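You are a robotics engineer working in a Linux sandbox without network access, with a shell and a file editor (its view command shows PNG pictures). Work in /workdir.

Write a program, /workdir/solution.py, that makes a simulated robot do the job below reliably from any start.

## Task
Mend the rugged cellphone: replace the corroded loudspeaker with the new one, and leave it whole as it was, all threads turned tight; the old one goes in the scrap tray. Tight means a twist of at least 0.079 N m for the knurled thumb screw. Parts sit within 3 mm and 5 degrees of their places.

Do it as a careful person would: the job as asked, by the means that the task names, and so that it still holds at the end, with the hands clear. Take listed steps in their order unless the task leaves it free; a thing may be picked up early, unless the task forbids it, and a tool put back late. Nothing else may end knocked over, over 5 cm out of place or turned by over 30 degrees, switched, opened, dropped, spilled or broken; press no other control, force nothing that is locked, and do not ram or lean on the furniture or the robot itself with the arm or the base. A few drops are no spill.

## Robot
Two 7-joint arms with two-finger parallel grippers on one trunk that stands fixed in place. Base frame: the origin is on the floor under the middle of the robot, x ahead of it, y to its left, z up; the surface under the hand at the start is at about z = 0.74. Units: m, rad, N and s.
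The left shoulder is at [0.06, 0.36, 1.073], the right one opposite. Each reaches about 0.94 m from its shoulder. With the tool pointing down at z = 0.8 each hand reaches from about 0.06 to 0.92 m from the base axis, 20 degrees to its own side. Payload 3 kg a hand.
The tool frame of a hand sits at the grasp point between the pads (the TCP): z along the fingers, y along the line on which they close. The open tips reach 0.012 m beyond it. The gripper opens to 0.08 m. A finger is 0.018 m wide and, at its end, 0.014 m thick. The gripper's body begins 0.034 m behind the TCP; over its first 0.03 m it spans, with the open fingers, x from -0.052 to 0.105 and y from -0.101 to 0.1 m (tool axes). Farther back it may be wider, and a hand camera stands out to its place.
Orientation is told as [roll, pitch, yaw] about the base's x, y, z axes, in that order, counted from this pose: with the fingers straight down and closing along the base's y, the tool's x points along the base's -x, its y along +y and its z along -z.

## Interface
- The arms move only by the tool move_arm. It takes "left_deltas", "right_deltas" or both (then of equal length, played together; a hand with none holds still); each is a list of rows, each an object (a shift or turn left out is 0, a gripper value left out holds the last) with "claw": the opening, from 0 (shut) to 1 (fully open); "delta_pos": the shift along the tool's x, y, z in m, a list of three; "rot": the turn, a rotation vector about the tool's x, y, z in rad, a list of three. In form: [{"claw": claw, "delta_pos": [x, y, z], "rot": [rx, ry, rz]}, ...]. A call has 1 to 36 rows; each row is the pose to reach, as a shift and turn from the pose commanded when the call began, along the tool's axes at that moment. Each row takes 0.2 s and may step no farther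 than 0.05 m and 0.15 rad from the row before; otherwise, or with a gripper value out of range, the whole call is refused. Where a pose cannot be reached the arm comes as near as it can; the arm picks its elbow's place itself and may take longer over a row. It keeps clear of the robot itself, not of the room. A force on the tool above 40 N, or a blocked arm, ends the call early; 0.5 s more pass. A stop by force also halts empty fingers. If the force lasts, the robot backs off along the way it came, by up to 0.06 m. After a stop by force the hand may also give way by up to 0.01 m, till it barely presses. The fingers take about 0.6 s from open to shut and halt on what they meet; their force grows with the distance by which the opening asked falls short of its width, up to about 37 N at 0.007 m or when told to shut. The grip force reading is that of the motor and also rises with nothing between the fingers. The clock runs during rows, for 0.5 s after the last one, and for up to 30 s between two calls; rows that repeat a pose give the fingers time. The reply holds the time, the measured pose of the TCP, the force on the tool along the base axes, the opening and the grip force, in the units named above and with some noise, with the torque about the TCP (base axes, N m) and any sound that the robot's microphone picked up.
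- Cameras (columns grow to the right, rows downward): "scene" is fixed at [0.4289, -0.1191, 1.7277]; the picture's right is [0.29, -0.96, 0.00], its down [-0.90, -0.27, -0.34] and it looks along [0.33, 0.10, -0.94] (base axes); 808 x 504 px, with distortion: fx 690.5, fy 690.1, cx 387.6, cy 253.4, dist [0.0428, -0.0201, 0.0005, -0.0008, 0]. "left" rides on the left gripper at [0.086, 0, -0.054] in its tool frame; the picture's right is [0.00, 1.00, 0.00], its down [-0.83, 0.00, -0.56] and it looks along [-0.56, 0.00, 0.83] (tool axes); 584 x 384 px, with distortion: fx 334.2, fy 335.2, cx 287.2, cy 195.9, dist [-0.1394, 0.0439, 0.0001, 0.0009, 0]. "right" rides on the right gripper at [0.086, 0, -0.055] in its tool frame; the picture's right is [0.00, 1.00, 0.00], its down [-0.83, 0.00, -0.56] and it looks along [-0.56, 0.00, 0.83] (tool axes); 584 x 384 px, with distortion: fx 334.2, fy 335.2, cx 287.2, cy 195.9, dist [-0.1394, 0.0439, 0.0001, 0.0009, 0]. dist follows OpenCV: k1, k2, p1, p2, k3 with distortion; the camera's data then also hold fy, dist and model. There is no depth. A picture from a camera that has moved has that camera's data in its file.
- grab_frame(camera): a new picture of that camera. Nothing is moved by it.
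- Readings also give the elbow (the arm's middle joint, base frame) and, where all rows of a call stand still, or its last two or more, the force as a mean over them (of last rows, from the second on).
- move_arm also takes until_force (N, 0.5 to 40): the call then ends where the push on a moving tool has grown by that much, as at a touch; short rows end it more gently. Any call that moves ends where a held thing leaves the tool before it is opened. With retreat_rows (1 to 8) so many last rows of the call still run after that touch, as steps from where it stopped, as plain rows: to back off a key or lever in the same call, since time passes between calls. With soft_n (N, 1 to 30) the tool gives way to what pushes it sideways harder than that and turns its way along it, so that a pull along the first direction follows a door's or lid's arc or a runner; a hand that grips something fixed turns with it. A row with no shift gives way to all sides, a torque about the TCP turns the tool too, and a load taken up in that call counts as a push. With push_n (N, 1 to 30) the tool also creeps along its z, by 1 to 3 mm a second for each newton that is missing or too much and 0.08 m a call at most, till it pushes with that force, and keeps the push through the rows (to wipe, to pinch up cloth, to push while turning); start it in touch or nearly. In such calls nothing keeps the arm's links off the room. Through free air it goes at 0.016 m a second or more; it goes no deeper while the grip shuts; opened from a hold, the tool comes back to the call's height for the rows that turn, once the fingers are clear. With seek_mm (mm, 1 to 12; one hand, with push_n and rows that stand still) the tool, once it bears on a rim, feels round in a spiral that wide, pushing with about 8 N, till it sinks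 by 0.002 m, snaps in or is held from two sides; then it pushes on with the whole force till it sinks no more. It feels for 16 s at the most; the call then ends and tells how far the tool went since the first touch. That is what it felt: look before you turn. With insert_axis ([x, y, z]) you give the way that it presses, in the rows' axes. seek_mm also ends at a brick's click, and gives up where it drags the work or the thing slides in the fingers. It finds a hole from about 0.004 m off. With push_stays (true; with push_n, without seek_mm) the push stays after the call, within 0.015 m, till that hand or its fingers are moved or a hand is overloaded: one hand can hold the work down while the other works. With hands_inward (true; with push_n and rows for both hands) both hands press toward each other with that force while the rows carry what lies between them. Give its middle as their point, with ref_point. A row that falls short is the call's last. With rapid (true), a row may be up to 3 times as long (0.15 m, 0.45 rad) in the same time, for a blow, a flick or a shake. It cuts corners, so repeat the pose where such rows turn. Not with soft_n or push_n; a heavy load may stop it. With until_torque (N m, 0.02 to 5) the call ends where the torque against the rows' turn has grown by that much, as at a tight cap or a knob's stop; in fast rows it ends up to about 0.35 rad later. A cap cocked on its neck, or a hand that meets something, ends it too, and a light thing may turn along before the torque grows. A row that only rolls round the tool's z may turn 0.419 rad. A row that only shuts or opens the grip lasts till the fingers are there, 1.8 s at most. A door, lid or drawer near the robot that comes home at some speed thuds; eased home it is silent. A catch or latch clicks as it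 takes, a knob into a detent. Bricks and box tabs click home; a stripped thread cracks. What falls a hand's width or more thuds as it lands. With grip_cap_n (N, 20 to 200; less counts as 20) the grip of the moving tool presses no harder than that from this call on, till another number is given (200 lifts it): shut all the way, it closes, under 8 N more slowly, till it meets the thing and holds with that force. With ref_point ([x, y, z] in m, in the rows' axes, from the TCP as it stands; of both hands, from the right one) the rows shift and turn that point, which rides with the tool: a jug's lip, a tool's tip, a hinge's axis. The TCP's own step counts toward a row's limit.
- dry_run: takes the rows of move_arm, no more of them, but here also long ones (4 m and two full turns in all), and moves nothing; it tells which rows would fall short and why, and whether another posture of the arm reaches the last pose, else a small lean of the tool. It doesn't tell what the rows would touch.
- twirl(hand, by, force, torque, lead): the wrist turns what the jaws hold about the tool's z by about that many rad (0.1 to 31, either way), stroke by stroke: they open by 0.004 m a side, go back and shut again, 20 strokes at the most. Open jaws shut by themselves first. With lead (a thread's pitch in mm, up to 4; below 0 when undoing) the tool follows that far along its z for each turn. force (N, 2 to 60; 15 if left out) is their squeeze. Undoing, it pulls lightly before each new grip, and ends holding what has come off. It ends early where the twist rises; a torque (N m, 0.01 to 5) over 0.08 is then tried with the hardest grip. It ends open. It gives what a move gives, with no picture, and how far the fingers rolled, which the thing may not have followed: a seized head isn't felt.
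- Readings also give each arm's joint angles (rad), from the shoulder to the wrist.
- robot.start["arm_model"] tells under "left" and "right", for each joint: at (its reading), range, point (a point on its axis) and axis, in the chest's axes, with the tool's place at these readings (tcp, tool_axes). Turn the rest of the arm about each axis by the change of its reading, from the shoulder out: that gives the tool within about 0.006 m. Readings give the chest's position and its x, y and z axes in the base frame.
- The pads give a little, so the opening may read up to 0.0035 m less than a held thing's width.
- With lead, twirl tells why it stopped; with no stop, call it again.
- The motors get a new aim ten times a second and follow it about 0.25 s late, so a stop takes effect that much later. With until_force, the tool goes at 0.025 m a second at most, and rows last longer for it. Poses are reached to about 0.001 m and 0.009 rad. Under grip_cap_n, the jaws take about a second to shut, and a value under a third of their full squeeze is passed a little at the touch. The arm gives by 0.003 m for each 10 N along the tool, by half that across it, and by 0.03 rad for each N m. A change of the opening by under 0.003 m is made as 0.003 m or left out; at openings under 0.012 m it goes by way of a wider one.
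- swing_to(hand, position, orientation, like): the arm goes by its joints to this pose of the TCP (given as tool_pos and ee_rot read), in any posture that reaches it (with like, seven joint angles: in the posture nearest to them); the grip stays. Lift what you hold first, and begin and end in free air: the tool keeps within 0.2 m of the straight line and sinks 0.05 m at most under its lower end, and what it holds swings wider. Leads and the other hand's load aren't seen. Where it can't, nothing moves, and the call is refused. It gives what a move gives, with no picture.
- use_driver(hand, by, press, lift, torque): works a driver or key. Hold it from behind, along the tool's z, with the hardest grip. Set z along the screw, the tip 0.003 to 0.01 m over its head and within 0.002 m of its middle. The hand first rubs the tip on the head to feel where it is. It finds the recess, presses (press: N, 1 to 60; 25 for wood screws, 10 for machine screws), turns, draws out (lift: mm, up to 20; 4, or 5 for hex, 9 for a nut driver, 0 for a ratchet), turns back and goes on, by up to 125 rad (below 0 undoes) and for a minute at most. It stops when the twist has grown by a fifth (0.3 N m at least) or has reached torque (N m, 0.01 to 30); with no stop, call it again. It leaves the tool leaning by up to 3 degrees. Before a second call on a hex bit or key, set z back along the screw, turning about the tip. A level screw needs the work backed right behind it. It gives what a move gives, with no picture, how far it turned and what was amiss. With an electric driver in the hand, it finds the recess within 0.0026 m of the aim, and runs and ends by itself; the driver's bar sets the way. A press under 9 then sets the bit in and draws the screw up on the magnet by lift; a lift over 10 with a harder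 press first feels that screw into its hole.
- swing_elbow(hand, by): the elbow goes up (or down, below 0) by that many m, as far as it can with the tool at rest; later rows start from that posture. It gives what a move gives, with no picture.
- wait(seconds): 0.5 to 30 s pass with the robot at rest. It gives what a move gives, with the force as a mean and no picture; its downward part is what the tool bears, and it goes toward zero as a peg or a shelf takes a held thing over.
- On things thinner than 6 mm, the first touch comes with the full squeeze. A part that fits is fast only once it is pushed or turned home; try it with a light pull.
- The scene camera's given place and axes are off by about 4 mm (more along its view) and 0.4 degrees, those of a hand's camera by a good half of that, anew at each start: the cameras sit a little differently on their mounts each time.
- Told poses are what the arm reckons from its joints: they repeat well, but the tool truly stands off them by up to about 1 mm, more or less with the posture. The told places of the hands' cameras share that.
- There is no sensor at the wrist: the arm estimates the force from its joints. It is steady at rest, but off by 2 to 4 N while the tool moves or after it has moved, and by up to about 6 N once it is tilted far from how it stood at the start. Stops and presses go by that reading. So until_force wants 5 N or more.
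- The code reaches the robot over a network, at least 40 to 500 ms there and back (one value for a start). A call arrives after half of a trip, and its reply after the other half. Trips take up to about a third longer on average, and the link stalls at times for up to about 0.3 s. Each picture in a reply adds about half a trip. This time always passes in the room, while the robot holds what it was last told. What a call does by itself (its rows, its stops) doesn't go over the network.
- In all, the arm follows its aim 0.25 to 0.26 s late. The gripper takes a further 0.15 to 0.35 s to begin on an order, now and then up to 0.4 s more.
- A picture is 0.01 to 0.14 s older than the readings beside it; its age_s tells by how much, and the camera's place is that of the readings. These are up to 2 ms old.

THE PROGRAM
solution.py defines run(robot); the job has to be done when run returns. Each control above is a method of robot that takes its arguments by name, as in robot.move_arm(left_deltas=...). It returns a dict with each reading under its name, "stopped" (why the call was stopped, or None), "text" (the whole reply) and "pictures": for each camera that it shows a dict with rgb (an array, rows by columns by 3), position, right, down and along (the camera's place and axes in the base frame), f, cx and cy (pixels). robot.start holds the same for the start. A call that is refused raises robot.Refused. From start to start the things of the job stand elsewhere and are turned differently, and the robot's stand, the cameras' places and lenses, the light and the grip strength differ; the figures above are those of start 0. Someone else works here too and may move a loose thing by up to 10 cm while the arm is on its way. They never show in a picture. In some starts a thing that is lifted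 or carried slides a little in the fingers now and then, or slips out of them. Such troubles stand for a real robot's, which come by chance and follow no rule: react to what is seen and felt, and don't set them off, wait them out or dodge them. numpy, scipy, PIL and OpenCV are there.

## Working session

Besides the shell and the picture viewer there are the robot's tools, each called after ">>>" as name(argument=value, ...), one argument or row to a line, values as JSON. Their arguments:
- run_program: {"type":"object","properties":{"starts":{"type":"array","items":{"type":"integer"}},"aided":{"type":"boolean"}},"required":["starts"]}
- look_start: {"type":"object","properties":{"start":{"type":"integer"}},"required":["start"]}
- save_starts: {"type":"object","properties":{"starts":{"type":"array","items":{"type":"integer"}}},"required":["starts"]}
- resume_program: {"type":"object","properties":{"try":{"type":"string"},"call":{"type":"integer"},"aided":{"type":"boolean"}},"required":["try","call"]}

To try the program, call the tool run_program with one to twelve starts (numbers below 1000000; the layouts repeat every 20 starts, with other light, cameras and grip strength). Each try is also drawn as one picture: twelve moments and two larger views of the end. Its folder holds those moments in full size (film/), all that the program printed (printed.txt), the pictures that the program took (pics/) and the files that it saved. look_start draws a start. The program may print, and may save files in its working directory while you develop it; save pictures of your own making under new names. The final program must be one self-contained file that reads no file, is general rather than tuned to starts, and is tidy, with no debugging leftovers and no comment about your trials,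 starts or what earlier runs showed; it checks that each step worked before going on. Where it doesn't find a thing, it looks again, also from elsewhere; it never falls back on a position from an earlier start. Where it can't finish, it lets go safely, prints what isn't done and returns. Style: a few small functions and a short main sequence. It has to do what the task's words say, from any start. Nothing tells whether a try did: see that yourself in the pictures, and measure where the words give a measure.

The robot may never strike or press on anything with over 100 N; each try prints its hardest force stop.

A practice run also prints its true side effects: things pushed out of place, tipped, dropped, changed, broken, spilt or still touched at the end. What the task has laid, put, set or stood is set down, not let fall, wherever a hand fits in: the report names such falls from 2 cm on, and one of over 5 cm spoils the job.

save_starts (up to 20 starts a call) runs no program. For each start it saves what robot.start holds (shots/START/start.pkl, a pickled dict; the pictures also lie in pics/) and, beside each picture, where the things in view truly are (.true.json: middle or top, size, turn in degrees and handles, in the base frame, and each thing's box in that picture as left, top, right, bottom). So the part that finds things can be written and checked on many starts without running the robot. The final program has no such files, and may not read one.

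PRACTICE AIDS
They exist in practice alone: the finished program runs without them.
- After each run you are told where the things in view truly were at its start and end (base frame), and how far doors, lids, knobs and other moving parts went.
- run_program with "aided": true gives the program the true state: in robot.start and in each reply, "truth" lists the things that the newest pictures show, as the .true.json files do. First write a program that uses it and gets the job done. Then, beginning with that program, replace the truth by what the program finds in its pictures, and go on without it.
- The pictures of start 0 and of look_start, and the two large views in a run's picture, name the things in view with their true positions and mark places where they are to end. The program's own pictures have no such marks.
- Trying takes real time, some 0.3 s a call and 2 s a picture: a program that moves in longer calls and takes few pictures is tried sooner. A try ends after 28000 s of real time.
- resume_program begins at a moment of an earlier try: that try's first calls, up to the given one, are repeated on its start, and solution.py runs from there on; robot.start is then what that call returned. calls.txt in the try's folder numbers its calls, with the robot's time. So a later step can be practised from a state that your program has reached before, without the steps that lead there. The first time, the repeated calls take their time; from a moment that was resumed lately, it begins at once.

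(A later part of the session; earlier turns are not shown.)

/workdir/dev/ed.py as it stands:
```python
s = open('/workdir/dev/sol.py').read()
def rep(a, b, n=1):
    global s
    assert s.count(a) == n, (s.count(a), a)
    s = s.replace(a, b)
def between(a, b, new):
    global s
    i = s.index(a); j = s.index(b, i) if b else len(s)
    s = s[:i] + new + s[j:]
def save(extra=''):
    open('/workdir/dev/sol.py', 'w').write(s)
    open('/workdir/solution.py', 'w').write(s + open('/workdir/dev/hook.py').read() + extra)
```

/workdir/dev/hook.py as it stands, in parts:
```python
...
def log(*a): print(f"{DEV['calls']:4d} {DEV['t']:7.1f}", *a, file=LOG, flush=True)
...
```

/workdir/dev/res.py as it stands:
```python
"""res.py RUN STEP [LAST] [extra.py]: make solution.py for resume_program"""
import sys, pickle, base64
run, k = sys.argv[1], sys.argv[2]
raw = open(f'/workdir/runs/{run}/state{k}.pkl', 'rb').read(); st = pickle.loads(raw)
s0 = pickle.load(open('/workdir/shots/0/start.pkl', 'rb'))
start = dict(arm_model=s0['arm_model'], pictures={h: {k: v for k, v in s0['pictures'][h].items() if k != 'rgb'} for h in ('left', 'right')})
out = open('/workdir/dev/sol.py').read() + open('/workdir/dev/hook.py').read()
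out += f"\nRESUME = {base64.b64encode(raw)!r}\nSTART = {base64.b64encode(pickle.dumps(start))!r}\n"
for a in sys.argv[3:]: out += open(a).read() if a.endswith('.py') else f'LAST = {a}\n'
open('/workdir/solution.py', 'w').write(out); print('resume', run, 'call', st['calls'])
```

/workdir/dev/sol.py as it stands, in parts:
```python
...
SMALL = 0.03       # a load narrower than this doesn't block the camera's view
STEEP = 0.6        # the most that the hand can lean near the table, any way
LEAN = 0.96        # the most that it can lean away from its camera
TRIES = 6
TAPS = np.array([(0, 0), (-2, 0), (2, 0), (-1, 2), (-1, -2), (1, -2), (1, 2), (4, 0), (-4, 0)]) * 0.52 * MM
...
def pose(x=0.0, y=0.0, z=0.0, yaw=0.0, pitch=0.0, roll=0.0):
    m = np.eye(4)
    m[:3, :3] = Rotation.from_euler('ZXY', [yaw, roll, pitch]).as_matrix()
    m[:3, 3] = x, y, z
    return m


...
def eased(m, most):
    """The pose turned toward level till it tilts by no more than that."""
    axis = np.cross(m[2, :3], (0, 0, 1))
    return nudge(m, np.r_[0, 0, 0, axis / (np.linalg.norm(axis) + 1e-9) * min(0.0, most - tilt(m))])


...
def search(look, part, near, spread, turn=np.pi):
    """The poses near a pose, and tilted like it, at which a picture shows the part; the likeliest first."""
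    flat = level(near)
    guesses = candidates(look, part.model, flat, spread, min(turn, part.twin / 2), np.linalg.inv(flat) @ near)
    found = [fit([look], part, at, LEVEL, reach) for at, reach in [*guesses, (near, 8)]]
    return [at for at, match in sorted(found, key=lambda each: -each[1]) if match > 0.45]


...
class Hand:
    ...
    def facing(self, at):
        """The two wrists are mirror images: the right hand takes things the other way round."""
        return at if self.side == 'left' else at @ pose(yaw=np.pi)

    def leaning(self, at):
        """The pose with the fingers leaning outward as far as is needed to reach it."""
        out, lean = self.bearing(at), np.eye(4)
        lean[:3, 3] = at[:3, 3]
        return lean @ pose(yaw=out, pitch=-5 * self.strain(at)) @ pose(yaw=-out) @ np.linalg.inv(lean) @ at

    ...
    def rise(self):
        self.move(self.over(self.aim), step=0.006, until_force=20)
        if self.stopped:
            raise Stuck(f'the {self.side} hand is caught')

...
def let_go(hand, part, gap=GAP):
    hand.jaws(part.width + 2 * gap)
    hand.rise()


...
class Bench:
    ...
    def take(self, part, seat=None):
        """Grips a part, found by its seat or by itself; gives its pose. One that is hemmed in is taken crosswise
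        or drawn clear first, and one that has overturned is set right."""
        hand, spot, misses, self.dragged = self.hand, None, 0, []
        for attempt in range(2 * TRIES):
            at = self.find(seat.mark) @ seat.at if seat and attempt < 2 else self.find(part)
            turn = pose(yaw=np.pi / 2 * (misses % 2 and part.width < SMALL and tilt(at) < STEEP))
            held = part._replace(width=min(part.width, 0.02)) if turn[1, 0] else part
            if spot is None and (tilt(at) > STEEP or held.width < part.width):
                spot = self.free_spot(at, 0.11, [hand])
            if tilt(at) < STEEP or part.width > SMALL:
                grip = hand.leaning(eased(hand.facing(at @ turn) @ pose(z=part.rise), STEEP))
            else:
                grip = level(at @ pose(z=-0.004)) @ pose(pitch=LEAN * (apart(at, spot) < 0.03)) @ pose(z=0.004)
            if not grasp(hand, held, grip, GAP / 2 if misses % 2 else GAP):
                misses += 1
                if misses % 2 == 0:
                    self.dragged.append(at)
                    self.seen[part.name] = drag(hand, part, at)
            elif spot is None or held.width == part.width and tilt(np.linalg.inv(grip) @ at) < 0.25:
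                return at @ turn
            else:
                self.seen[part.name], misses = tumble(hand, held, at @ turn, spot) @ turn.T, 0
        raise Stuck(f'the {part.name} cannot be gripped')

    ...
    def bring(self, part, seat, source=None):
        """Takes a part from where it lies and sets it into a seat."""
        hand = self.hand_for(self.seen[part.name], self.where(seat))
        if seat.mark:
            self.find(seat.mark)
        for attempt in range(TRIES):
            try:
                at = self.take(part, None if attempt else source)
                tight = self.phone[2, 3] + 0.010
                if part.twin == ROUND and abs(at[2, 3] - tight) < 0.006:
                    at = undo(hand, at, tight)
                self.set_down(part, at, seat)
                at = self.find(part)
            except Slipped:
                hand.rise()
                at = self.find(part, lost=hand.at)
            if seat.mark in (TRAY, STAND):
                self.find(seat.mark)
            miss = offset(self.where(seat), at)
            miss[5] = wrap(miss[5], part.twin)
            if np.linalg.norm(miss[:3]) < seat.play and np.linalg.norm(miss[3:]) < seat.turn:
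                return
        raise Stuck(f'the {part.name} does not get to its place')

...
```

```bash
cd /workdir/dev; python3 - <<'E'
from ed import *
rep("""STEEP = 0.6        # the most that the hand can lean near the table, any way
LEAN = 0.96        # the most that it can lean away from its camera
""", """STEEP = 0.6        # a part that tilts more than this has overturned
NOD = 0.45         # the most that the hand can lean near the table, any way
LEAN = 0.96        # the most that it can lean away from its camera
""")
rep("""                grip = hand.leaning(eased(hand.facing(at @ turn) @ pose(z=part.rise), STEEP))
""", """                grip = hand.leaning(eased(hand.facing(at @ turn) @ pose(z=part.rise), 0.0 if misses % 2 else NOD))
""")
rep("""            except Slipped:
                hand.rise()
""", """            except Slipped:
                let_go(hand, part)
""")
save()
E
cat x8.py; grep -n "=== step" ../runs/049_start123/log.txt ../runs/049_start122/log.txt ../runs/049_start124/log.txt; sed -n 226,232p ../runs/049_start123/calls.txt | cut -c1-150
```

```text
LOST=('inner frame',708,250)
../runs/049_start123/log.txt:1:   0     0.0 === step 0 find the things
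../runs/049_start123/log.txt:36:  46    70.7 === step 1 take out the upper thumb screw
../runs/049_start123/log.txt:140: 148   473.2 === step 2 take out the lower thumb screw
../runs/049_start123/log.txt:183: 187   710.2 === step 3 take off the rear shell
../runs/049_start123/log.txt:213: 213   754.6 === step 4 take off the battery
../runs/049_start122/log.txt:1:   0     0.0 === step 0 find the things
../runs/049_start122/log.txt:38:  48    70.7 === step 1 take out the upper thumb screw
../runs/049_start122/log.txt:81:  87   303.3 === step 2 take out the lower thumb screw
../runs/049_start122/log.txt:152: 153   595.1 === step 3 take off the rear shell
../runs/049_start122/log.txt:179: 176   636.2 === step 4 take off the battery
../runs/049_start124/log.txt:1:   0     0.0 === step 0 find the things
../runs/049_start124/log.txt:38:  48    77.3 === step 1 take out the upper thumb screw
../runs/049_start124/log.txt:106: 112   358.4 === step 2 take out the lower thumb screw
../runs/049_start124/log.txt:149: 151   612.0 === step 3 take off the rear shell
../runs/049_start124/log.txt:197: 197   709.0 === step 4 take off the battery
../runs/049_start124/log.txt:223: 219   747.9 === step 5 take off the inner frame
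../runs/049_start124/log.txt:272: 267   848.9 === step 6 scrap the old loudspeaker
226 775.0 s move_arm
227 776.7 s move_arm
228 778.3 s move_arm
229 779.2 s move_arm
230 782.4 s move_arm
231 782.5 s grab_frame
232 783.7 s swing_elbow
```

```bash
cd /workdir/dev; echo "LOST=('battery',570,190)" > x8.py; python3 res.py 049_start123 4 5 x8.py
```

```text
resume 049_start123 call 213
```

>>> resume_program(
  try="049_start123",
  call=229,
  aided=true,
)

```text
start 123: the program ran to its end; ended at 1004 s after 96 calls; force stops 0; side effects: none; picture: runs/050_start123/film.png
truly, at the start (base frame, m): new loudspeaker middle [0.648, -0.125, 0.755], turned -96.0 degrees; yellow rear shell middle [0.608, 0.16, 0.771], turned -90.0 degrees; knurled thumb screw middle [0.608, 0.215, 0.782], turned -90.0 degrees; knurled thumb screw middle [0.608, 0.105, 0.782], turned -90.0 degrees; scrap tray top [0.549, -0.005, 0.744], turned 158.0 degrees; rugged cellphone middle [0.608, 0.16, 0.766], turned -90.0 degrees; spare part rest middle [0.648, -0.125, 0.746], turned -96.0 degrees; scrap tray middle [0.549, -0.005, 0.751], turned 158.0 degrees; screw stand middle [0.688, 0.36, 0.746], turned -90.0 degrees; leaflet middle [0.894, 0.053, 0.873], turned -78.0 degrees
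truly, at the end (base frame, m): new loudspeaker middle [0.648, -0.125, 0.755], turned -96.0 degrees; grey inner frame middle [0.608, 0.308, 0.743], turned -90.0 degrees; blue battery middle [0.504, 0.248, 0.744], turned -40.0 degrees; yellow rear shell middle [0.474, 0.158, 0.75], turned 1.0 degrees; knurled thumb screw middle [0.688, 0.384, 0.753], turned -169.0 degrees; knurled thumb screw middle [0.688, 0.336, 0.753], turned -98.0 degrees; corroded loudspeaker middle [0.608, 0.133, 0.764], turned -90.0 degrees; scrap tray top [0.549, -0.005, 0.744], turned 158.0 degrees; screw stand middle [0.688, 0.36, 0.746], turned -90.0 degrees; rugged cellphone middle [0.608, 0.16, 0.766], turned -90.0 degrees; module board middle [0.603, -0.625, 0.746], turned -90.0 degrees; spare part rest middle [0.648, -0.125, 0.746], turned -96.0 degrees
calls 309 looks 24 t 1004.1
```

```bash
cd /workdir/dev; python3 sm.py 050; echo "LOST=('battery',518,-20)" > x8.py; python3 res.py 049_start122 4 5 x8.py
```

```text
050_start123 g37 |4 any(z761,t42) tumble@238 SLIP@251 any(z744,t0) HELD@277:1.0[0.5,0.1,4.0,-0.1,-0.3,-0.1] ok-0.5 |5 ok0.5
resume 049_start122 call 176
```

>>> resume_program(
  try="049_start122",
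  call=191,
  aided=true,
)

```text
start 122: the program ran to its end; ended at 831 s after 73 calls; force stops 0; side effects: none; picture: runs/051_start122/film.png
truly, at the start (base frame, m): new loudspeaker middle [0.62, -0.175, 0.755], turned -82.0 degrees; yellow rear shell middle [0.558, 0.01, 0.771], turned -90.0 degrees; knurled thumb screw middle [0.558, 0.065, 0.782], turned -90.0 degrees; knurled thumb screw middle [0.558, -0.045, 0.782], turned -90.0 degrees; scrap tray top [0.488, -0.23, 0.744], turned -90.0 degrees; rugged cellphone middle [0.558, 0.01, 0.766], turned -90.0 degrees; scrap tray middle [0.488, -0.23, 0.751], turned -90.0 degrees; spare part rest middle [0.62, -0.175, 0.746], turned -82.0 degrees; screw stand middle [0.638, 0.21, 0.746], turned -90.0 degrees; leaflet middle [0.818, 0.089, 0.873], turned -79.0 degrees
truly, at the end (base frame, m): new loudspeaker middle [0.62, -0.175, 0.755], turned -82.0 degrees; grey inner frame middle [0.451, 0.105, 0.743], turned -42.0 degrees; blue battery middle [0.458, -0.082, 0.744], turned 42.0 degrees; yellow rear shell middle [0.426, 0.011, 0.75], turned -1.0 degrees; knurled thumb screw middle [0.638, 0.234, 0.753], turned -84.0 degrees; knurled thumb screw middle [0.638, 0.186, 0.753], turned 82.0 degrees; corroded loudspeaker middle [0.558, -0.017, 0.764], turned -90.0 degrees; scrap tray top [0.488, -0.23, 0.744], turned -90.0 degrees; scrap tray middle [0.488, -0.23, 0.751], turned -90.0 degrees; screw stand middle [0.638, 0.21, 0.746], turned -90.0 degrees; spare part rest middle [0.62, -0.175, 0.746], turned -82.0 degrees
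calls 249 looks 17 t 831.3
```

```bash
cd /workdir/dev; python3 -c "
from ed import *
save()"; tail -3 ../solution.py
```

```text
        raise Slipped
    return _play(self, path, opening, **options)
Hand.play = play
```

>>> run_program(
  starts=[132,133,134,135,136,137,138,139,140,141,142,143],
)

```text
start 132: the program ran to its end; ended at 1766 s after 617 calls; force stops 0; side effects: none; picture: runs/052_start132/film.png
truly, at the start (base frame, m): new loudspeaker middle [0.694, -0.214, 0.755], turned -61.0 degrees; yellow rear shell middle [0.658, 0.06, 0.771], turned -90.0 degrees; knurled thumb screw middle [0.658, 0.115, 0.782], turned -90.0 degrees; knurled thumb screw middle [0.658, 0.005, 0.782], turned -90.0 degrees; scrap tray top [0.588, -0.18, 0.744], turned -90.0 degrees; scrap tray middle [0.588, -0.18, 0.751], turned -90.0 degrees; spare part rest middle [0.694, -0.214, 0.746], turned -61.0 degrees; rugged cellphone middle [0.658, 0.06, 0.766], turned -90.0 degrees; screw stand middle [0.738, 0.26, 0.746], turned -90.0 degrees
truly, at the end (base frame, m): yellow rear shell middle [0.658, 0.06, 0.771], turned -90.0 degrees; knurled thumb screw middle [0.658, 0.115, 0.782], turned -150.0 degrees; knurled thumb screw middle [0.658, 0.005, 0.782], turned -141.0 degrees; corroded loudspeaker middle [0.588, -0.18, 0.747], turned 0.0 degrees; scrap tray top [0.588, -0.18, 0.744], turned -90.0 degrees; black thumb nut middle [0.553, 0.636, 0.753], turned -90.0 degrees; scrap tray middle [0.588, -0.18, 0.751], turned -90.0 degrees; spare part rest middle [0.694, -0.214, 0.746], turned -61.0 degrees; screw stand middle [0.737, 0.259, 0.746], turned -90.0 degrees; red clamp bar middle [0.613, 0.72, 0.757], turned -90.0 degrees
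The upper thumb screw may not be tight: the fingers slip on it at 0.077 N m.
calls 617 looks 123 t 1765.5

start 133: the program ran to its end; ended at 1456 s after 537 calls; force stops 0; side effects: none; picture: runs/052_start133/film.png
truly, at the start (base frame, m): new loudspeaker middle [0.692, -0.131, 0.755], turned -94.0 degrees; yellow rear shell middle [0.608, 0.11, 0.771], turned -90.0 degrees; knurled thumb screw middle [0.608, 0.165, 0.782], turned -90.0 degrees; knurled thumb screw middle [0.608, 0.055, 0.782], turned -90.0 degrees; scrap tray top [0.561, -0.072, 0.744], turned -133.0 degrees; spare part rest middle [0.692, -0.131, 0.746], turned -94.0 degrees; scrap tray middle [0.561, -0.072, 0.751], turned -133.0 degrees; rugged cellphone middle [0.608, 0.11, 0.766], turned -90.0 degrees; screw stand middle [0.688, 0.31, 0.746], turned -90.0 degrees; leaflet middle [0.893, 0.043, 0.873], turned -79.0 degrees
truly, at the end (base frame, m): yellow rear shell middle [0.608, 0.11, 0.771], turned -90.0 degrees; knurled thumb screw middle [0.608, 0.165, 0.782], turned -135.0 degrees; knurled thumb screw middle [0.608, 0.055, 0.782], turned -146.0 degrees; corroded loudspeaker middle [0.562, -0.073, 0.747], turned -43.0 degrees; scrap tray top [0.561, -0.072, 0.744], turned -133.0 degrees; screw stand middle [0.688, 0.309, 0.746], turned -90.0 degrees; module board middle [0.603, -0.675, 0.746], turned -90.0 degrees; rugged cellphone middle [0.608, 0.11, 0.766], turned -90.0 degrees; scrap tray middle [0.561, -0.072, 0.751], turned -133.0 degrees; spare part rest middle [0.692, -0.131, 0.746], turned -94.0 degrees
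calls 537 looks 115 t 1456.1

start 134: the program ran to its end; ended at 1435 s after 533 calls; force stops 0; side effects: none; picture: runs/052_start134/film.png
truly, at the start (base frame, m): new loudspeaker middle [0.753, -0.029, 0.755], turned -109.0 degrees; yellow rear shell middle [0.608, 0.06, 0.771], turned -90.0 degrees; knurled thumb screw middle [0.608, 0.115, 0.782], turned -90.0 degrees; knurled thumb screw middle [0.608, 0.005, 0.782], turned -90.0 degrees; scrap tray top [0.56, -0.104, 0.744], turned -170.0 degrees; scrap tray middle [0.56, -0.104, 0.751], turned -170.0 degrees; rugged cellphone middle [0.608, 0.06, 0.766], turned -90.0 degrees; screw stand middle [0.688, 0.26, 0.746], turned -90.0 degrees; spare part rest middle [0.753, -0.029, 0.746], turned -109.0 degrees
truly, at the end (base frame, m): yellow rear shell middle [0.608, 0.059, 0.771], turned -90.0 degrees; knurled thumb screw middle [0.608, 0.115, 0.782], turned -147.0 degrees; knurled thumb screw middle [0.608, 0.005, 0.782], turned -143.0 degrees; corroded loudspeaker middle [0.56, -0.104, 0.747], turned -80.0 degrees; scrap tray top [0.56, -0.104, 0.744], turned -170.0 degrees; screw stand middle [0.687, 0.26, 0.746], turned -90.0 degrees; scrap tray middle [0.56, -0.104, 0.751], turned -170.0 degrees; module board middle [0.603, -0.725, 0.746], turned -90.0 degrees; rugged cellphone middle [0.608, 0.06, 0.766], turned -90.0 degrees
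calls 533 looks 116 t 1435.3

start 135: the program ran to its end; ended at 1646 s after 520 calls; force stops 0; side effects: none; picture: runs/052_start135/film.png
truly, at the start (base frame, m): new loudspeaker middle [0.72, 0.048, 0.755], turned -85.0 degrees; yellow rear shell middle [0.658, 0.21, 0.771], turned -90.0 degrees; knurled thumb screw middle [0.658, 0.265, 0.782], turned -90.0 degrees; knurled thumb screw middle [0.658, 0.155, 0.782], turned -90.0 degrees; scrap tray top [0.613, 0.042, 0.744], turned -98.0 degrees; scrap tray middle [0.613, 0.042, 0.751], turned -98.0 degrees; spare part rest middle [0.72, 0.048, 0.746], turned -85.0 degrees; rugged cellphone middle [0.658, 0.21, 0.766], turned -90.0 degrees; screw stand middle [0.738, 0.41, 0.746], turned -90.0 degrees
truly, at the end (base frame, m): yellow rear shell middle [0.658, 0.21, 0.771], turned -90.0 degrees; knurled thumb screw middle [0.658, 0.265, 0.782], turned -138.0 degrees; knurled thumb screw middle [0.658, 0.155, 0.782], turned -141.0 degrees; corroded loudspeaker middle [0.613, 0.042, 0.747], turned -8.0 degrees; scrap tray top [0.613, 0.042, 0.744], turned -98.0 degrees; rugged cellphone middle [0.658, 0.21, 0.766], turned -90.0 degrees; module board middle [0.653, -0.575, 0.746], turned -90.0 degrees; screw stand middle [0.738, 0.41, 0.746], turned -91.0 degrees
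calls 520 looks 115 t 1645.8

start 136: the program ran to its end; ended at 1464 s after 556 calls; force stops 0; side effects: none; picture: runs/052_start136/film.png
truly, at the start (base frame, m): new loudspeaker middle [0.732, -0.062, 0.755], turned -85.0 degrees; yellow rear shell middle [0.658, 0.06, 0.771], turned -90.0 degrees; knurled thumb screw middle [0.658, 0.115, 0.782], turned -90.0 degrees; knurled thumb screw middle [0.658, 0.005, 0.782], turned -90.0 degrees; scrap tray top [0.588, -0.18, 0.744], turned -90.0 degrees; scrap tray middle [0.588, -0.18, 0.751], turned -90.0 degrees; rugged cellphone middle [0.658, 0.06, 0.766], turned -90.0 degrees; screw stand middle [0.738, 0.26, 0.746], turned -90.0 degrees; spare part rest middle [0.732, -0.062, 0.746], turned -85.0 degrees; leaflet middle [0.943, 0.051, 0.873], turned -79.0 degrees
truly, at the end (base frame, m): yellow rear shell middle [0.658, 0.06, 0.771], turned -90.0 degrees; knurled thumb screw middle [0.658, 0.115, 0.782], turned -134.0 degrees; knurled thumb screw middle [0.658, 0.005, 0.782], turned -124.0 degrees; corroded loudspeaker middle [0.589, -0.181, 0.747], turned 0.0 degrees; scrap tray top [0.588, -0.18, 0.744], turned -90.0 degrees; scrap tray middle [0.588, -0.18, 0.751], turned -90.0 degrees; screw stand middle [0.738, 0.26, 0.746], turned -90.0 degrees
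calls 556 looks 116 t 1464.0

start 137: the program ran to its end; ended at 1860 s after 685 calls; force stops 0; side effects: none; picture: runs/052_start137/film.png
truly, at the start (base frame, m): new loudspeaker middle [0.633, -0.158, 0.755], turned -89.0 degrees; yellow rear shell middle [0.608, 0.11, 0.771], turned -90.0 degrees; knurled thumb screw middle [0.608, 0.165, 0.782], turned -90.0 degrees; knurled thumb screw middle [0.608, 0.055, 0.782], turned -90.0 degrees; scrap tray top [0.538, -0.13, 0.744], turned -90.0 degrees; spare part rest middle [0.633, -0.158, 0.746], turned -89.0 degrees; scrap tray middle [0.538, -0.13, 0.751], turned -90.0 degrees; screw stand middle [0.688, 0.31, 0.746], turned -90.0 degrees; rugged cellphone middle [0.608, 0.11, 0.766], turned -90.0 degrees; leaflet middle [0.881, 0.172, 0.873], turned -100.0 degrees
truly, at the end (base frame, m): yellow rear shell middle [0.608, 0.11, 0.771], turned -91.0 degrees; knurled thumb screw middle [0.608, 0.165, 0.782], turned -141.0 degrees; knurled thumb screw middle [0.608, 0.055, 0.782], turned -141.0 degrees; corroded loudspeaker middle [0.538, -0.13, 0.747], turned 0.0 degrees; scrap tray top [0.538, -0.13, 0.744], turned -90.0 degrees; screw stand middle [0.688, 0.312, 0.746], turned -89.0 degrees; scrap tray middle [0.538, -0.13, 0.751], turned -90.0 degrees; spare part rest middle [0.633, -0.158, 0.746], turned -89.0 degrees; module board middle [0.603, -0.675, 0.746], turned -90.0 degrees; rugged cellphone middle [0.608, 0.11, 0.766], turned -90.0 degrees
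calls 685 looks 152 t 1859.8

start 138: the program ran to its end; ended at 1725 s after 565 calls; force stops 0; side effects: none; picture: runs/052_start138/film.png
truly, at the start (base frame, m): new loudspeaker middle [0.784, 0.036, 0.755], turned -95.0 degrees; yellow rear shell middle [0.708, 0.16, 0.771], turned -90.0 degrees; knurled thumb screw middle [0.708, 0.215, 0.782], turned -90.0 degrees; knurled thumb screw middle [0.708, 0.105, 0.782], turned -90.0 degrees; scrap tray top [0.67, 0.012, 0.744], turned 80.0 degrees; rugged cellphone middle [0.708, 0.16, 0.766], turned -90.0 degrees; scrap tray middle [0.67, 0.012, 0.751], turned 80.0 degrees; screw stand middle [0.788, 0.36, 0.746], turned -90.0 degrees; spare part rest middle [0.784, 0.036, 0.746], turned -95.0 degrees
truly, at the end (base frame, m): yellow rear shell middle [0.708, 0.16, 0.771], turned -90.0 degrees; knurled thumb screw middle [0.708, 0.215, 0.782], turned -142.0 degrees; knurled thumb screw middle [0.708, 0.105, 0.782], turned -142.0 degrees; corroded loudspeaker middle [0.67, 0.012, 0.747], turned -10.0 degrees; scrap tray top [0.67, 0.012, 0.744], turned 80.0 degrees; module board middle [0.703, -0.625, 0.746], turned -90.0 degrees; rugged cellphone middle [0.708, 0.16, 0.766], turned -90.0 degrees; screw stand middle [0.788, 0.36, 0.746], turned -90.0 degrees; black thumb nut middle [0.603, 0.736, 0.753], turned -90.0 degrees
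calls 565 looks 121 t 1725.2

start 139: the program ran to its end; ended at 1620 s after 520 calls; force stops 0; side effects: none; picture: runs/052_start139/film.png
truly, at the start (base frame, m): new loudspeaker middle [0.683, -0.061, 0.755], turned -84.0 degrees; yellow rear shell middle [0.608, 0.06, 0.771], turned -90.0 degrees; knurled thumb screw middle [0.608, 0.115, 0.782], turned -90.0 degrees; knurled thumb screw middle [0.608, 0.005, 0.782], turned -90.0 degrees; scrap tray top [0.567, -0.123, 0.744], turned 167.0 degrees; screw stand middle [0.688, 0.26, 0.746], turned -90.0 degrees; scrap tray middle [0.567, -0.123, 0.751], turned 167.0 degrees; rugged cellphone middle [0.608, 0.06, 0.766], turned -90.0 degrees; spare part rest middle [0.683, -0.061, 0.746], turned -84.0 degrees
truly, at the end (base frame, m): yellow rear shell middle [0.608, 0.06, 0.771], turned -90.0 degrees; knurled thumb screw middle [0.608, 0.115, 0.782], turned 26.0 degrees; knurled thumb screw middle [0.608, 0.005, 0.782], turned -144.0 degrees; corroded loudspeaker middle [0.567, -0.124, 0.747], turned -103.0 degrees; scrap tray top [0.567, -0.123, 0.744], turned 167.0 degrees; screw stand middle [0.688, 0.259, 0.746], turned -90.0 degrees; scrap tray middle [0.567, -0.123, 0.751], turned 167.0 degrees; red clamp bar middle [0.563, 0.72, 0.757], turned -90.0 degrees; red clamp bar middle [0.618, 0.72, 0.757], turned -90.0 degrees; clamp rest middle [0.603, 0.72, 0.746], turned -90.0 degrees; module board middle [0.603, -0.725, 0.746], turned -90.0 degrees; rugged cellphone middle [0.608, 0.06, 0.766], turned -90.0 degrees
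calls 520 looks 116 t 1620.3

start 140: the program ran to its end; ended at 1684 s after 549 calls; force stops 0; side effects: none; picture: runs/052_start140/film.png
truly, at the start (base frame, m): new loudspeaker middle [0.803, -0.219, 0.755], turned -98.0 degrees; yellow rear shell middle [0.708, 0.01, 0.771], turned -90.0 degrees; knurled thumb screw middle [0.708, 0.065, 0.782], turned -90.0 degrees; knurled thumb screw middle [0.708, -0.045, 0.782], turned -90.0 degrees; scrap tray top [0.638, -0.23, 0.744], turned -90.0 degrees; scrap tray middle [0.638, -0.23, 0.751], turned -90.0 degrees; screw stand middle [0.788, 0.21, 0.746], turned -90.0 degrees; rugged cellphone middle [0.708, 0.01, 0.766], turned -90.0 degrees; leaflet middle [0.951, 0.093, 0.873], turned -94.0 degrees; spare part rest middle [0.803, -0.219, 0.746], turned -98.0 degrees
truly, at the end (base frame, m): yellow rear shell middle [0.708, 0.01, 0.771], turned -90.0 degrees; knurled thumb screw middle [0.708, 0.065, 0.782], turned -149.0 degrees; knurled thumb screw middle [0.708, -0.045, 0.782], turned -141.0 degrees; corroded loudspeaker middle [0.638, -0.23, 0.747], turned 0.0 degrees; scrap tray top [0.638, -0.23, 0.744], turned -90.0 degrees; black thumb nut middle [0.603, 0.586, 0.753], turned -90.0 degrees; scrap tray middle [0.638, -0.23, 0.751], turned -90.0 degrees; red clamp bar middle [0.663, 0.67, 0.757], turned -90.0 degrees
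calls 549 looks 116 t 1683.8

start 141: the program ran to its end; ended at 1443 s after 521 calls; force stops 0; side effects: none; picture: runs/052_start141/film.png
truly, at the start (base frame, m): new loudspeaker middle [0.687, -0.163, 0.755], turned -75.0 degrees; yellow rear shell middle [0.658, 0.11, 0.771], turned -90.0 degrees; knurled thumb screw middle [0.658, 0.165, 0.782], turned -90.0 degrees; knurled thumb screw middle [0.658, 0.055, 0.782], turned -90.0 degrees; scrap tray top [0.619, -0.053, 0.744], turned -173.0 degrees; spare part rest middle [0.687, -0.163, 0.746], turned -75.0 degrees; rugged cellphone middle [0.658, 0.11, 0.766], turned -90.0 degrees; scrap tray middle [0.619, -0.053, 0.751], turned -173.0 degrees; screw stand middle [0.738, 0.31, 0.746], turned -90.0 degrees
truly, at the end (base frame, m): yellow rear shell middle [0.658, 0.11, 0.771], turned -90.0 degrees; knurled thumb screw middle [0.658, 0.165, 0.782], turned -149.0 degrees; knurled thumb screw middle [0.658, 0.055, 0.782], turned -145.0 degrees; corroded loudspeaker middle [0.62, -0.054, 0.747], turned -83.0 degrees; scrap tray top [0.619, -0.053, 0.744], turned -173.0 degrees; screw stand middle [0.738, 0.309, 0.746], turned -90.0 degrees; spare part rest middle [0.687, -0.163, 0.746], turned -75.0 degrees; module board middle [0.653, -0.675, 0.746], turned -90.0 degrees; rugged cellphone middle [0.658, 0.11, 0.766], turned -90.0 degrees
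calls 521 looks 116 t 1442.5

start 142: the program ran to its end; ended at 1548 s after 528 calls; force stops 0; side effects: none; picture: runs/052_start142/film.png
truly, at the start (base frame, m): new loudspeaker middle [0.62, -0.175, 0.755], turned -82.0 degrees; yellow rear shell middle [0.558, 0.01, 0.771], turned -90.0 degrees; knurled thumb screw middle [0.558, 0.065, 0.782], turned -90.0 degrees; knurled thumb screw middle [0.558, -0.045, 0.782], turned -90.0 degrees; scrap tray top [0.488, -0.23, 0.744], turned -90.0 degrees; scrap tray middle [0.488, -0.23, 0.751], turned -90.0 degrees; screw stand middle [0.638, 0.21, 0.746], turned -90.0 degrees; spare part rest middle [0.62, -0.175, 0.746], turned -82.0 degrees; leaflet middle [0.818, 0.089, 0.873], turned -79.0 degrees; rugged cellphone middle [0.558, 0.01, 0.766], turned -90.0 degrees
truly, at the end (base frame, m): yellow rear shell middle [0.558, 0.01, 0.771], turned -90.0 degrees; knurled thumb screw middle [0.558, 0.065, 0.782], turned -120.0 degrees; knurled thumb screw middle [0.558, -0.045, 0.782], turned -145.0 degrees; corroded loudspeaker middle [0.488, -0.23, 0.747], turned 180.0 degrees; scrap tray top [0.488, -0.23, 0.744], turned -90.0 degrees; black thumb nut middle [0.453, 0.586, 0.753], turned -90.0 degrees; scrap tray middle [0.488, -0.23, 0.751], turned -90.0 degrees; screw stand middle [0.638, 0.21, 0.746], turned -90.0 degrees; spare part rest middle [0.62, -0.175, 0.746], turned -82.0 degrees; clamp rest middle [0.553, 0.67, 0.746], turned -90.0 degrees
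calls 528 looks 116 t 1548.0

start 143: the program ran to its end; ended at 1480 s after 526 calls; force stops 0; side effects: none; picture: runs/052_start143/film.png
truly, at the start (base frame, m): new loudspeaker middle [0.648, -0.125, 0.755], turned -96.0 degrees; yellow rear shell middle [0.608, 0.16, 0.771], turned -90.0 degrees; knurled thumb screw middle [0.608, 0.215, 0.782], turned -90.0 degrees; knurled thumb screw middle [0.608, 0.105, 0.782], turned -90.0 degrees; scrap tray top [0.549, -0.005, 0.744], turned 158.0 degrees; spare part rest middle [0.648, -0.125, 0.746], turned -96.0 degrees; scrap tray middle [0.549, -0.005, 0.751], turned 158.0 degrees; rugged cellphone middle [0.608, 0.16, 0.766], turned -90.0 degrees; leaflet middle [0.894, 0.053, 0.873], turned -78.0 degrees; screw stand middle [0.688, 0.36, 0.746], turned -90.0 degrees
truly, at the end (base frame, m): yellow rear shell middle [0.608, 0.16, 0.771], turned -90.0 degrees; knurled thumb screw middle [0.608, 0.215, 0.782], turned -129.0 degrees; knurled thumb screw middle [0.608, 0.105, 0.782], turned -145.0 degrees; corroded loudspeaker middle [0.549, -0.005, 0.747], turned -112.0 degrees; scrap tray top [0.549, -0.005, 0.744], turned 158.0 degrees; screw stand middle [0.687, 0.361, 0.746], turned -90.0 degrees; module board middle [0.603, -0.625, 0.746], turned -90.0 degrees; rugged cellphone middle [0.608, 0.16, 0.766], turned -90.0 degrees; spare part rest middle [0.648, -0.125, 0.746], turned -96.0 degrees
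calls 526 looks 116 t 1479.5
```

```bash
cd /workdir/dev; python3 sm.py 052 | sed -E 's/( t[0-9-]+)+/ T/g' | cut -c1-500; cat tw.py; python3 tw.py 052
```

```text
052_start132 g40 |0 |1 ok0.1 |2 HELD@111:1.0[1.7,0.1,0.0,0.0,-0.0,-0.0] ok1.9 |3 HELD@138:0.9[-0.1,0.2,4.0,0.0,0.0,0.2] ok0.2 |4 HELD@163:1.0[1.1,0.2,3.1,-0.1,-0.4,0.2] ok-0.6 |5 ok0.3 |6 ok-0.0 low@216:loudspeaker=0.41 |7 SLIP@236 any seek[-1.3,-0.4,0.1] ok0.2 |8 ok0.0 |9 HELD@314:1.0[0.9,0.2,-5.4,-0.0,1.4,-0.1] HELD@314:1.0[0.9,0.2,-1.4,-0.0,1.4,-0.1] ok-0.6 |10 HELD@338:0.9[-0.2,0.2,4.0,-0.0,-0.0,0.1] ok0.4 |11 ok0.4x2 T |12 ok0.2x2 T
     The upper thumb screw may not be tight: the fingers slip on it at 0.077 N m.
052_start133 g41 |0 |1 ok1.7 |2 ok0.3x4 |3 HELD@154:0.66[-0.3,-0.0,3.5,-0.0,2.2,-0.2] ok0.3 |4 HELD@179:1.0[0.2,-0.0,3.4,0.1,-0.4,0.5] ok-0.3 |5 ok0.2 |6 ok-0.2 |7 ok0.2 |8 ok0.0 |9 HELD@307:1.0[0.3,-0.0,3.7,-0.1,-0.1,0.0] ok-0.3 |10 HELD@331:0.65[-0.4,0.0,3.8,0.0,2.1,0.2] ok0.2 |11 ok0.2x2 T |12 ok-0.0x2 T
052_start134 g34 |0 |1 ok2.3 |2 ok2.2x2 |3 HELD@144:0.89[-0.1,0.1,4.1,0.1,-0.0,-0.0] ok0.2 |4 HELD@167:1.0[1.0,0.1,2.9,-0.0,-0.2,-0.1] ok-1.0 |5 ok-0.1 |6 ok-0.0 low@219:loudspeaker=0.54 |7 seek[-1.2,-0.2,0.1] ok0.1 |8 ok-0.4 |9 HELD@294:1.0[1.0,0.1,2.9,-0.1,-0.1,0.1] ok-0.6 |10 HELD@318:0.61[0.2,0.1,3.2,-0.0,2.4,0.0] ok0.1 |11 ok0.2x2 T |12 ok0.6x2 T
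052_start135 g43 |0 |1 ok2.2 |2 ok1.4 |3 ok0.3 |4 HELD@163:1.0[1.0,0.0,3.2,0.0,-0.5,-0.1] ok-0.6 |5 ok0.3 |6 ok-0.1 |7 seek[-1.3,0.1,-1.7] ok0.3 |8 low@253:frame=0.65 ok-0.3 |9 HELD@292:1.0[0.9,0.0,3.3,-0.0,-0.2,0.0] ok-0.4 |10 HELD@316:0.87[-0.2,0.0,4.0,0.0,0.0,-0.1] ok0.5 |11 ok0.4x2 T |12 ok0.1x2 T
052_start136 g34 |0 |1 ok3.5 |2 ok1.5 |3 ok-0.0 |4 HELD@161:1.0[0.9,-0.0,3.2,-0.0,-0.4,-0.1] ok-0.5 |5 ok0.5 |6 ok0.0 low@217:loudspeaker=0.43 |7 ok0.6 |8 ok0.4 |9 HELD@293:1.0[0.4,-0.0,3.4,-0.2,0.1,0.1] ok-0.5 |10 ok0.0 |11 ok0.2x2 T |12 ok1.4x2 T
052_start137 g43 |0 |1 HELD@75:1.0[1.6,0.1,-0.0,0.0,-0.0,-0.0] ok1.9x2 |2 ok2.3 |3 HELD@145:0.94[-0.2,0.1,-2.8,0.0,-0.3,-0.0] HELD@145:0.94[-0.4,0.0,1.3,0.0,-0.3,-0.0] ok0.4 |4 SLIP@166 any NOGRIP@188 NOGRIP@197 drag@203 any HELD@224:1.0[0.6,-0.0,3.9,0.2,-0.5,-0.0] ok0.0 |5 SLIP@244 any low@261:frame=0.77 ok1.6 |6 ok-0.2 |7 ok0.5 |8 SLIP@342 any SLIP@366 any |9 HELD@397:1.0[0.3,0.1,3.5,-0.0,-0.1,-0.0] ok-0.7 |10 low@413:shell=0.52 any HELD@431:0.94[0.5,0.1,3.7,0.0,-0.3,-0.1] ok0.5 |11 ok0.3x2 T 
052_start138 g39 |0 |1 ok2.9 |2 HELD@108:1.0[-1.7,-0.1,-0.0,-0.0,0.0,-0.0] ok2.8x9 |3 ok0.5 |4 HELD@190:1.0[0.6,-0.1,3.2,-0.0,-0.5,-0.0] ok-0.7 |5 ok0.3 |6 ok-0.2 |7 ok0.6 seek[-1.6,0.2,-1.7] ok0.5 |8 low@300:frame=0.75 ok0.3 |9 ok-0.3 |10 HELD@361:0.78[-0.6,-0.1,4.2,0.0,0.2,0.2] ok0.3 |11 ok0.3x2 T |12 ok-0.0x2 T
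052_start139 g43 |0 |1 ok1.4 |2 ok0.3x2 |3 HELD@143:0.62[-0.4,-0.1,3.6,0.0,2.0,0.3] ok0.2 |4 HELD@166:1.0[0.6,-0.1,3.3,0.1,-0.5,0.1] ok-0.6 |5 ok-0.0 |6 ok-0.0 low@218:loudspeaker=0.54 |7 ok0.5 |8 seek[-1.7,0.4,-4.2] ok-0.1 |9 HELD@289:1.0[0.8,-0.1,3.2,0.1,-0.1,-0.3] ok-0.5 |10 HELD@314:0.89[-0.1,-0.1,4.2,-0.0,-0.2,-0.0] ok-0.0 |11 ok0.2x2 T |12 ok-0.0x2 T
052_start140 g38 |0 |1 ok2.3 |2 ok-0.1 |3 ok0.3 |4 HELD@160:0.97[0.7,-0.1,3.2,-0.1,-0.2,0.0] ok-0.7 |5 ok-0.0 |6 ok-0.4 low@218:loudspeaker=0.42 |7 ok0.8 |8 ok-0.2 |9 HELD@293:1.0[-0.4,-0.1,3.6,-0.2,-0.1,-0.0] ok-0.6 |10 HELD@317:0.62[-0.5,-0.1,4.1,0.1,1.3,-0.1] ok0.3 |11 ok0.1x2 T |12 ok0.2x2 T
052_start141 g35 |0 |1 ok3.2 |2 ok3.6 |3 HELD@139:0.83[-0.7,-0.1,4.3,-0.0,0.1,0.2] ok0.2 |4 ok-0.8 |5 ok1.1 |6 ok-0.3 low@217:loudspeaker=0.51 |7 ok0.6 |8 ok0.5 |9 HELD@293:1.0[0.6,-0.1,3.1,0.0,-0.3,0.0] ok-0.6 |10 HELD@317:0.67[-0.5,-0.1,4.0,0.1,0.7,-0.2] ok0.3 |11 ok0.5x2 T |12 ok-0.1x2 T
052_start142 g35 |0 |1 ok-0.6 |2 HELD@114:1.0[1.3,0.2,0.0,0.0,-0.0,-0.0] ok2.5 |3 HELD@141:0.89[0.0,0.2,4.1,-0.1,-0.3,0.3] ok0.2 |4 HELD@164:1.0[0.7,0.2,3.4,-0.2,-0.4,0.0] ok-0.4 |5 ok0.3 |6 ok0.0 low@223:loudspeaker=0.48 |7 ok0.6 |8 ok0.1 |9 HELD@295:1.0[0.9,0.2,3.3,-0.0,-0.1,0.2] ok-0.4 |10 HELD@319:0.93[-0.0,0.2,4.3,-0.1,-0.2,0.1] ok0.3 |11 ok0.0x2 T |12 ok0.2x2 T
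052_start143 g44 |0 |1 ok3.5x2 |2 ok-0.3 |3 HELD@145:0.64[-0.6,0.1,3.5,0.0,2.1,-0.1] ok0.3 |4 HELD@171:1.0[0.6,0.1,3.2,0.0,-0.4,0.1] ok-0.4 |5 ok1.1 |6 ok-0.3 low@223:loudspeaker=0.49 |7 ok0.6 |8 ok-0.1 |9 HELD@294:1.0[0.8,0.1,3.5,-0.1,0.0,0.2] ok-0.3 |10 HELD@320:0.62[-0.4,0.2,3.9,-0.1,2.2,0.0] ok0.3 |11 ok0.3x2 T |12 ok0.0x2 T
import re, glob, sys, numpy as np
rows=[]
for d in sorted(sum([glob.glob(f'/workdir/runs/{p}*') for p in sys.argv[1:]], [])):
    seq=[]; g=0
    def flush():
        global seq
        if seq:
            t=np.array([s[0] for s in seq]); a=np.array([s[1] for s in seq]); a=-((-a-45)%180+45); da=-np.diff(a)
            k=np.r_[False, da<2.5]; first=np.argmax(np.convolve(da<2.5,[1,1],'valid')==2)+1
            print(d[-11:], f'g{g:.0f} start {a[0]:.0f} knee@{first} {a[first]:.0f} end {a[-1]:.0f} n{len(t)} plateau {t[first:].mean():.3f}±{t[first:].std()/np.sqrt(len(t)-first):.3f}')
            rows.extend((ai-a[first], ti, i>=first) for i,(ai,ti) in enumerate(zip(a,t)))
        seq=[]
    for l in open(d+'/log.txt'):
        m=re.search(r' twist (\S+) \[\d+, -?\d+, \d+, (\S+),',l)
        if m: seq.append((float(m.group(1)),float(m.group(2))))
        m=re.search(r' g ([\d.]+)',l)
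        if m and seq and float(m.group(1))>10: g=float(m.group(1))
        if '=== step' in l or 'end;' in l: flush()
R=np.array(rows)
for lo in range(-25,35,5):
    k=(R[:,0]>=lo)&(R[:,0]<lo+5)
    if k.sum(): print(lo, k.sum(), R[k,1].mean().round(3), (R[k,1].std()/np.sqrt(k.sum())).round(3))Traceback (most recent call last):
  File "/workdir/dev/tw.py", line 21, in <module>
    k=(R[:,0]>=lo)&(R[:,0]<lo+5)
       ~^^^^^
IndexError: too many indices for array: array is 1-dimensional, but 2 were indexed
```

View /workdir/runs/052_start137/film.png

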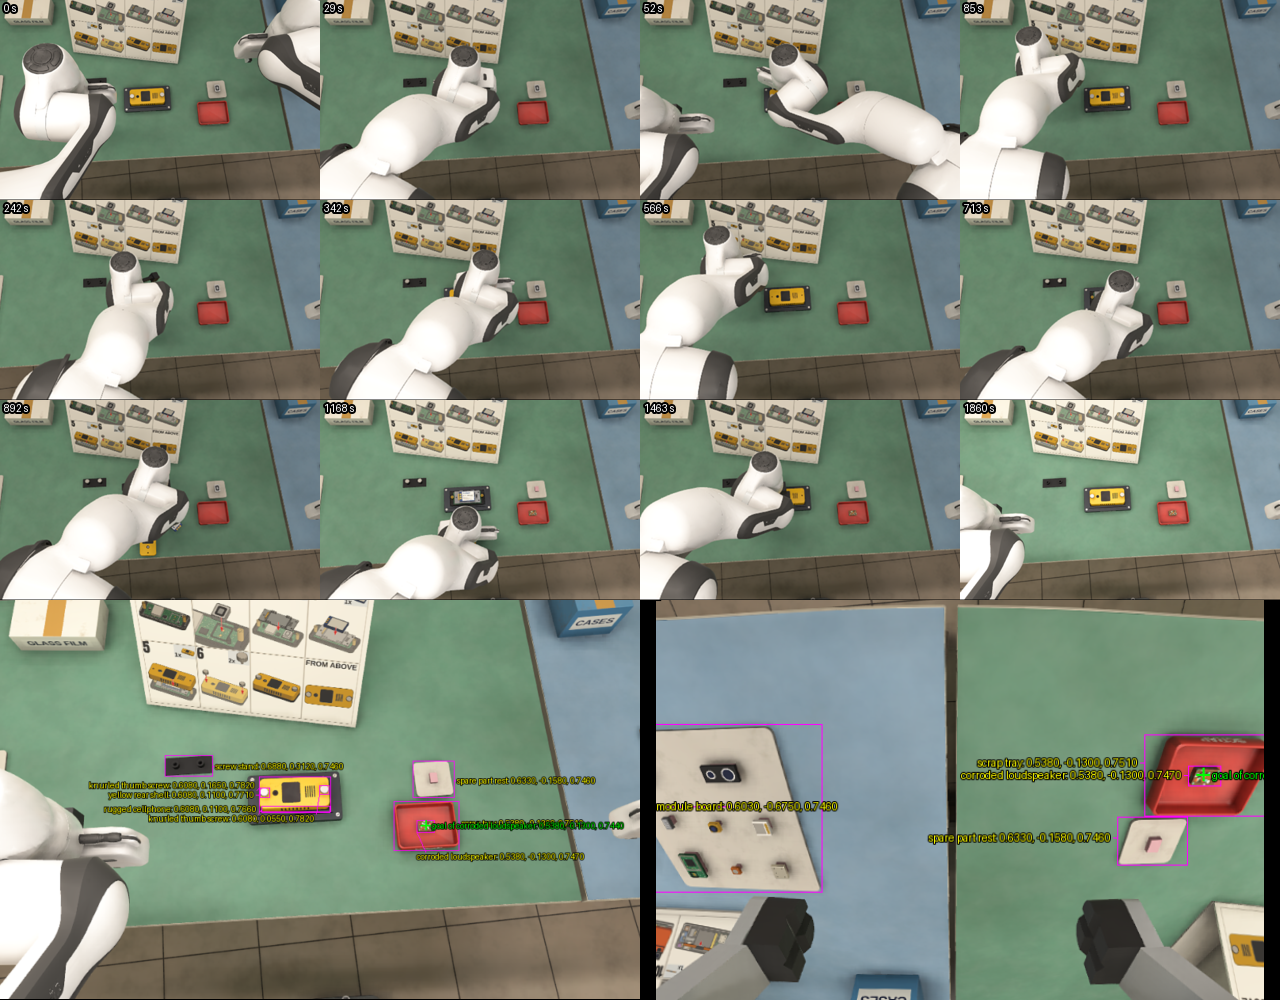

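```bash
cd /workdir/dev; python3 - <<'E'
import re,glob,numpy as np
for d in sorted(glob.glob('/workdir/runs/052*')):
    seq=[];why=[];g=0
    for l in open(d+'/log.txt'):
        if 'twirl' in l and "'by': 31" in l:
            m=re.search(r"stopped: ([^'\"]*)",l); r=re.search(r"rolled: (\S+?)'",l); tz=re.search(r'Tz (\S+)',l)
            why.append((r.group(1), m.group(1)[:110] if m else '-'))
        m=re.search(r' twist (\S+) ',l)
        if m and 'twirl' not in l: seq.append(float(m.group(1)))
        m=re.search(r' g ([\d.]+)',l)
        if m and seq and float(m.group(1))>10: g=float(m.group(1))
        if ('=== step' in l or 'end;' in l) and seq:
            s=np.array(seq); print(d[-3:],f'g{g:.0f} n{len(s)} mean {s[6:].mean():.3f} sd {s[6:].std():.3f}', ' '.join(f'{int(round(x*100))}' for x in s[:22]), why[-1]); seq=[];why=[]
E
```

```text
132 g39 n40 mean 0.077 sd 0.052 6 15 -3 7 8 5 14 8 8 9 -9 4 8 7 9 -2 10 -8 2 14 8 9 ('1.71', 'the twist at the wrist rose to the torque asked for')
132 g39 n16 mean 0.125 sd 0.085 -3 15 11 6 10 -7 13 11 8 26 18 6 18 -6 21 10 ('2.182', 'the twist at the wrist rose to the torque asked for')
133 g40 n16 mean 0.114 sd 0.020 8 9 7 10 4 12 10 11 12 12 8 11 9 13 13 15 ('2.182', 'the twist at the wrist rose to the torque asked for')
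133 g40 n16 mean 0.104 sd 0.027 9 7 8 8 7 7 9 15 10 7 14 10 8 14 9 8 ('1.71', 'the twist at the wrist rose to the torque asked for')
134 g33 n16 mean 0.093 sd 0.025 7 7 6 11 7 8 8 8 9 8 10 12 15 6 7 10 ('1.78', 'the twist at the wrist rose to the torque asked for')
134 g33 n19 mean 0.080 sd 0.034 6 7 5 8 12 10 4 9 10 12 6 8 11 0 10 5 7 9 13 ('1.728', 'the twist at the wrist rose to the torque asked for')
135 g42 n16 mean 0.079 sd 0.021 6 3 6 9 7 15 9 10 10 8 3 8 7 10 8 6 ('2.129', 'the twist at the wrist rose to the torque asked for')
135 g42 n16 mean 0.092 sd 0.059 6 8 8 0 9 7 15 6 -3 7 15 13 9 7 5 18 ('5.236', 'the twist at the wrist rose to the torque asked for')
136 g33 n27 mean 0.080 sd 0.041 15 10 5 21 9 10 6 10 7 6 10 10 9 8 10 1 9 2 11 7 0 13 ('1.937', 'the twist at the wrist rose to the torque asked for')
136 g33 n16 mean 0.088 sd 0.036 5 5 5 1 15 9 8 7 4 11 13 8 13 3 14 7 ('2.182', 'the twist at the wrist rose to the torque asked for')
137 g42 n29 mean 0.083 sd 0.085 6 7 6 7 15 15 14 9 8 9 5 11 -15 1 3 5 24 10 13 12 -7 13 ('2.182', 'the twist at the wrist rose to the torque asked for')
137 g42 n16 mean 0.099 sd 0.051 5 6 17 2 7 15 8 14 11 3 9 7 1 14 14 18 ('1.78', 'the twist at the wrist rose to the torque asked for')
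138 g38 n16 mean 0.086 sd 0.025 5 10 7 6 6 15 7 11 8 8 6 9 8 15 8 6 ('2.443', 'the twist at the wrist rose to the torque asked for')
138 g38 n16 mean 0.087 sd 0.019 7 5 8 4 11 15 11 9 8 8 7 9 12 8 5 10 ('2.112', 'the twist at the wrist rose to the torque asked for')
139 g42 n16 mean 0.107 sd 0.029 6 10 7 7 9 10 17 11 11 7 9 12 8 14 9 9 ('1.518', 'the twist at the wrist rose to the torque asked for')
139 g42 n16 mean 0.116 sd 0.018 8 2 7 13 8 10 9 13 12 15 9 10 12 12 13 11 ('4.992', 'the twist at the wrist rose to the torque asked for')
140 g37 n16 mean 0.103 sd 0.030 6 7 6 4 8 16 8 12 10 4 10 8 12 14 10 15 ('2.199', 'the twist at the wrist rose to the torque asked for')
140 g37 n24 mean 0.086 sd 0.042 7 5 9 4 5 2 4 -3 9 8 10 5 10 17 7 11 8 11 16 9 7 8 ('0.244', 'the twist at the wrist rose to the torque asked for')
141 g34 n16 mean 0.104 sd 0.054 6 5 5 2 8 6 12 13 9 10 8 4 1 11 22 14 ('1.937', 'the twist at the wrist rose to the torque asked for')
141 g34 n16 mean 0.095 sd 0.038 13 11 3 8 15 8 12 9 10 13 10 13 5 14 1 8 ('2.199', 'the twist at the wrist rose to the torque asked for')
142 g34 n16 mean 0.085 sd 0.023 9 10 9 14 6 8 9 8 10 10 8 13 9 8 4 6 ('1.78', 'the twist at the wrist rose to the torque asked for')
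142 g34 n17 mean 0.079 sd 0.055 6 5 21 6 10 18 19 9 1 6 2 7 3 11 9 4 16 ('1.78', 'the twist at the wrist rose to the torque asked for')
143 g43 n16 mean 0.105 sd 0.020 5 5 6 10 8 10 9 8 12 10 13 9 8 11 11 14 ('2.182', 'the twist at the wrist rose to the torque asked for')
143 g43 n16 mean 0.095 sd 0.034 5 6 9 13 10 9 6 7 9 14 9 11 11 3 10 15 ('1.71', 'the twist at the wrist rose to the torque asked for')
```

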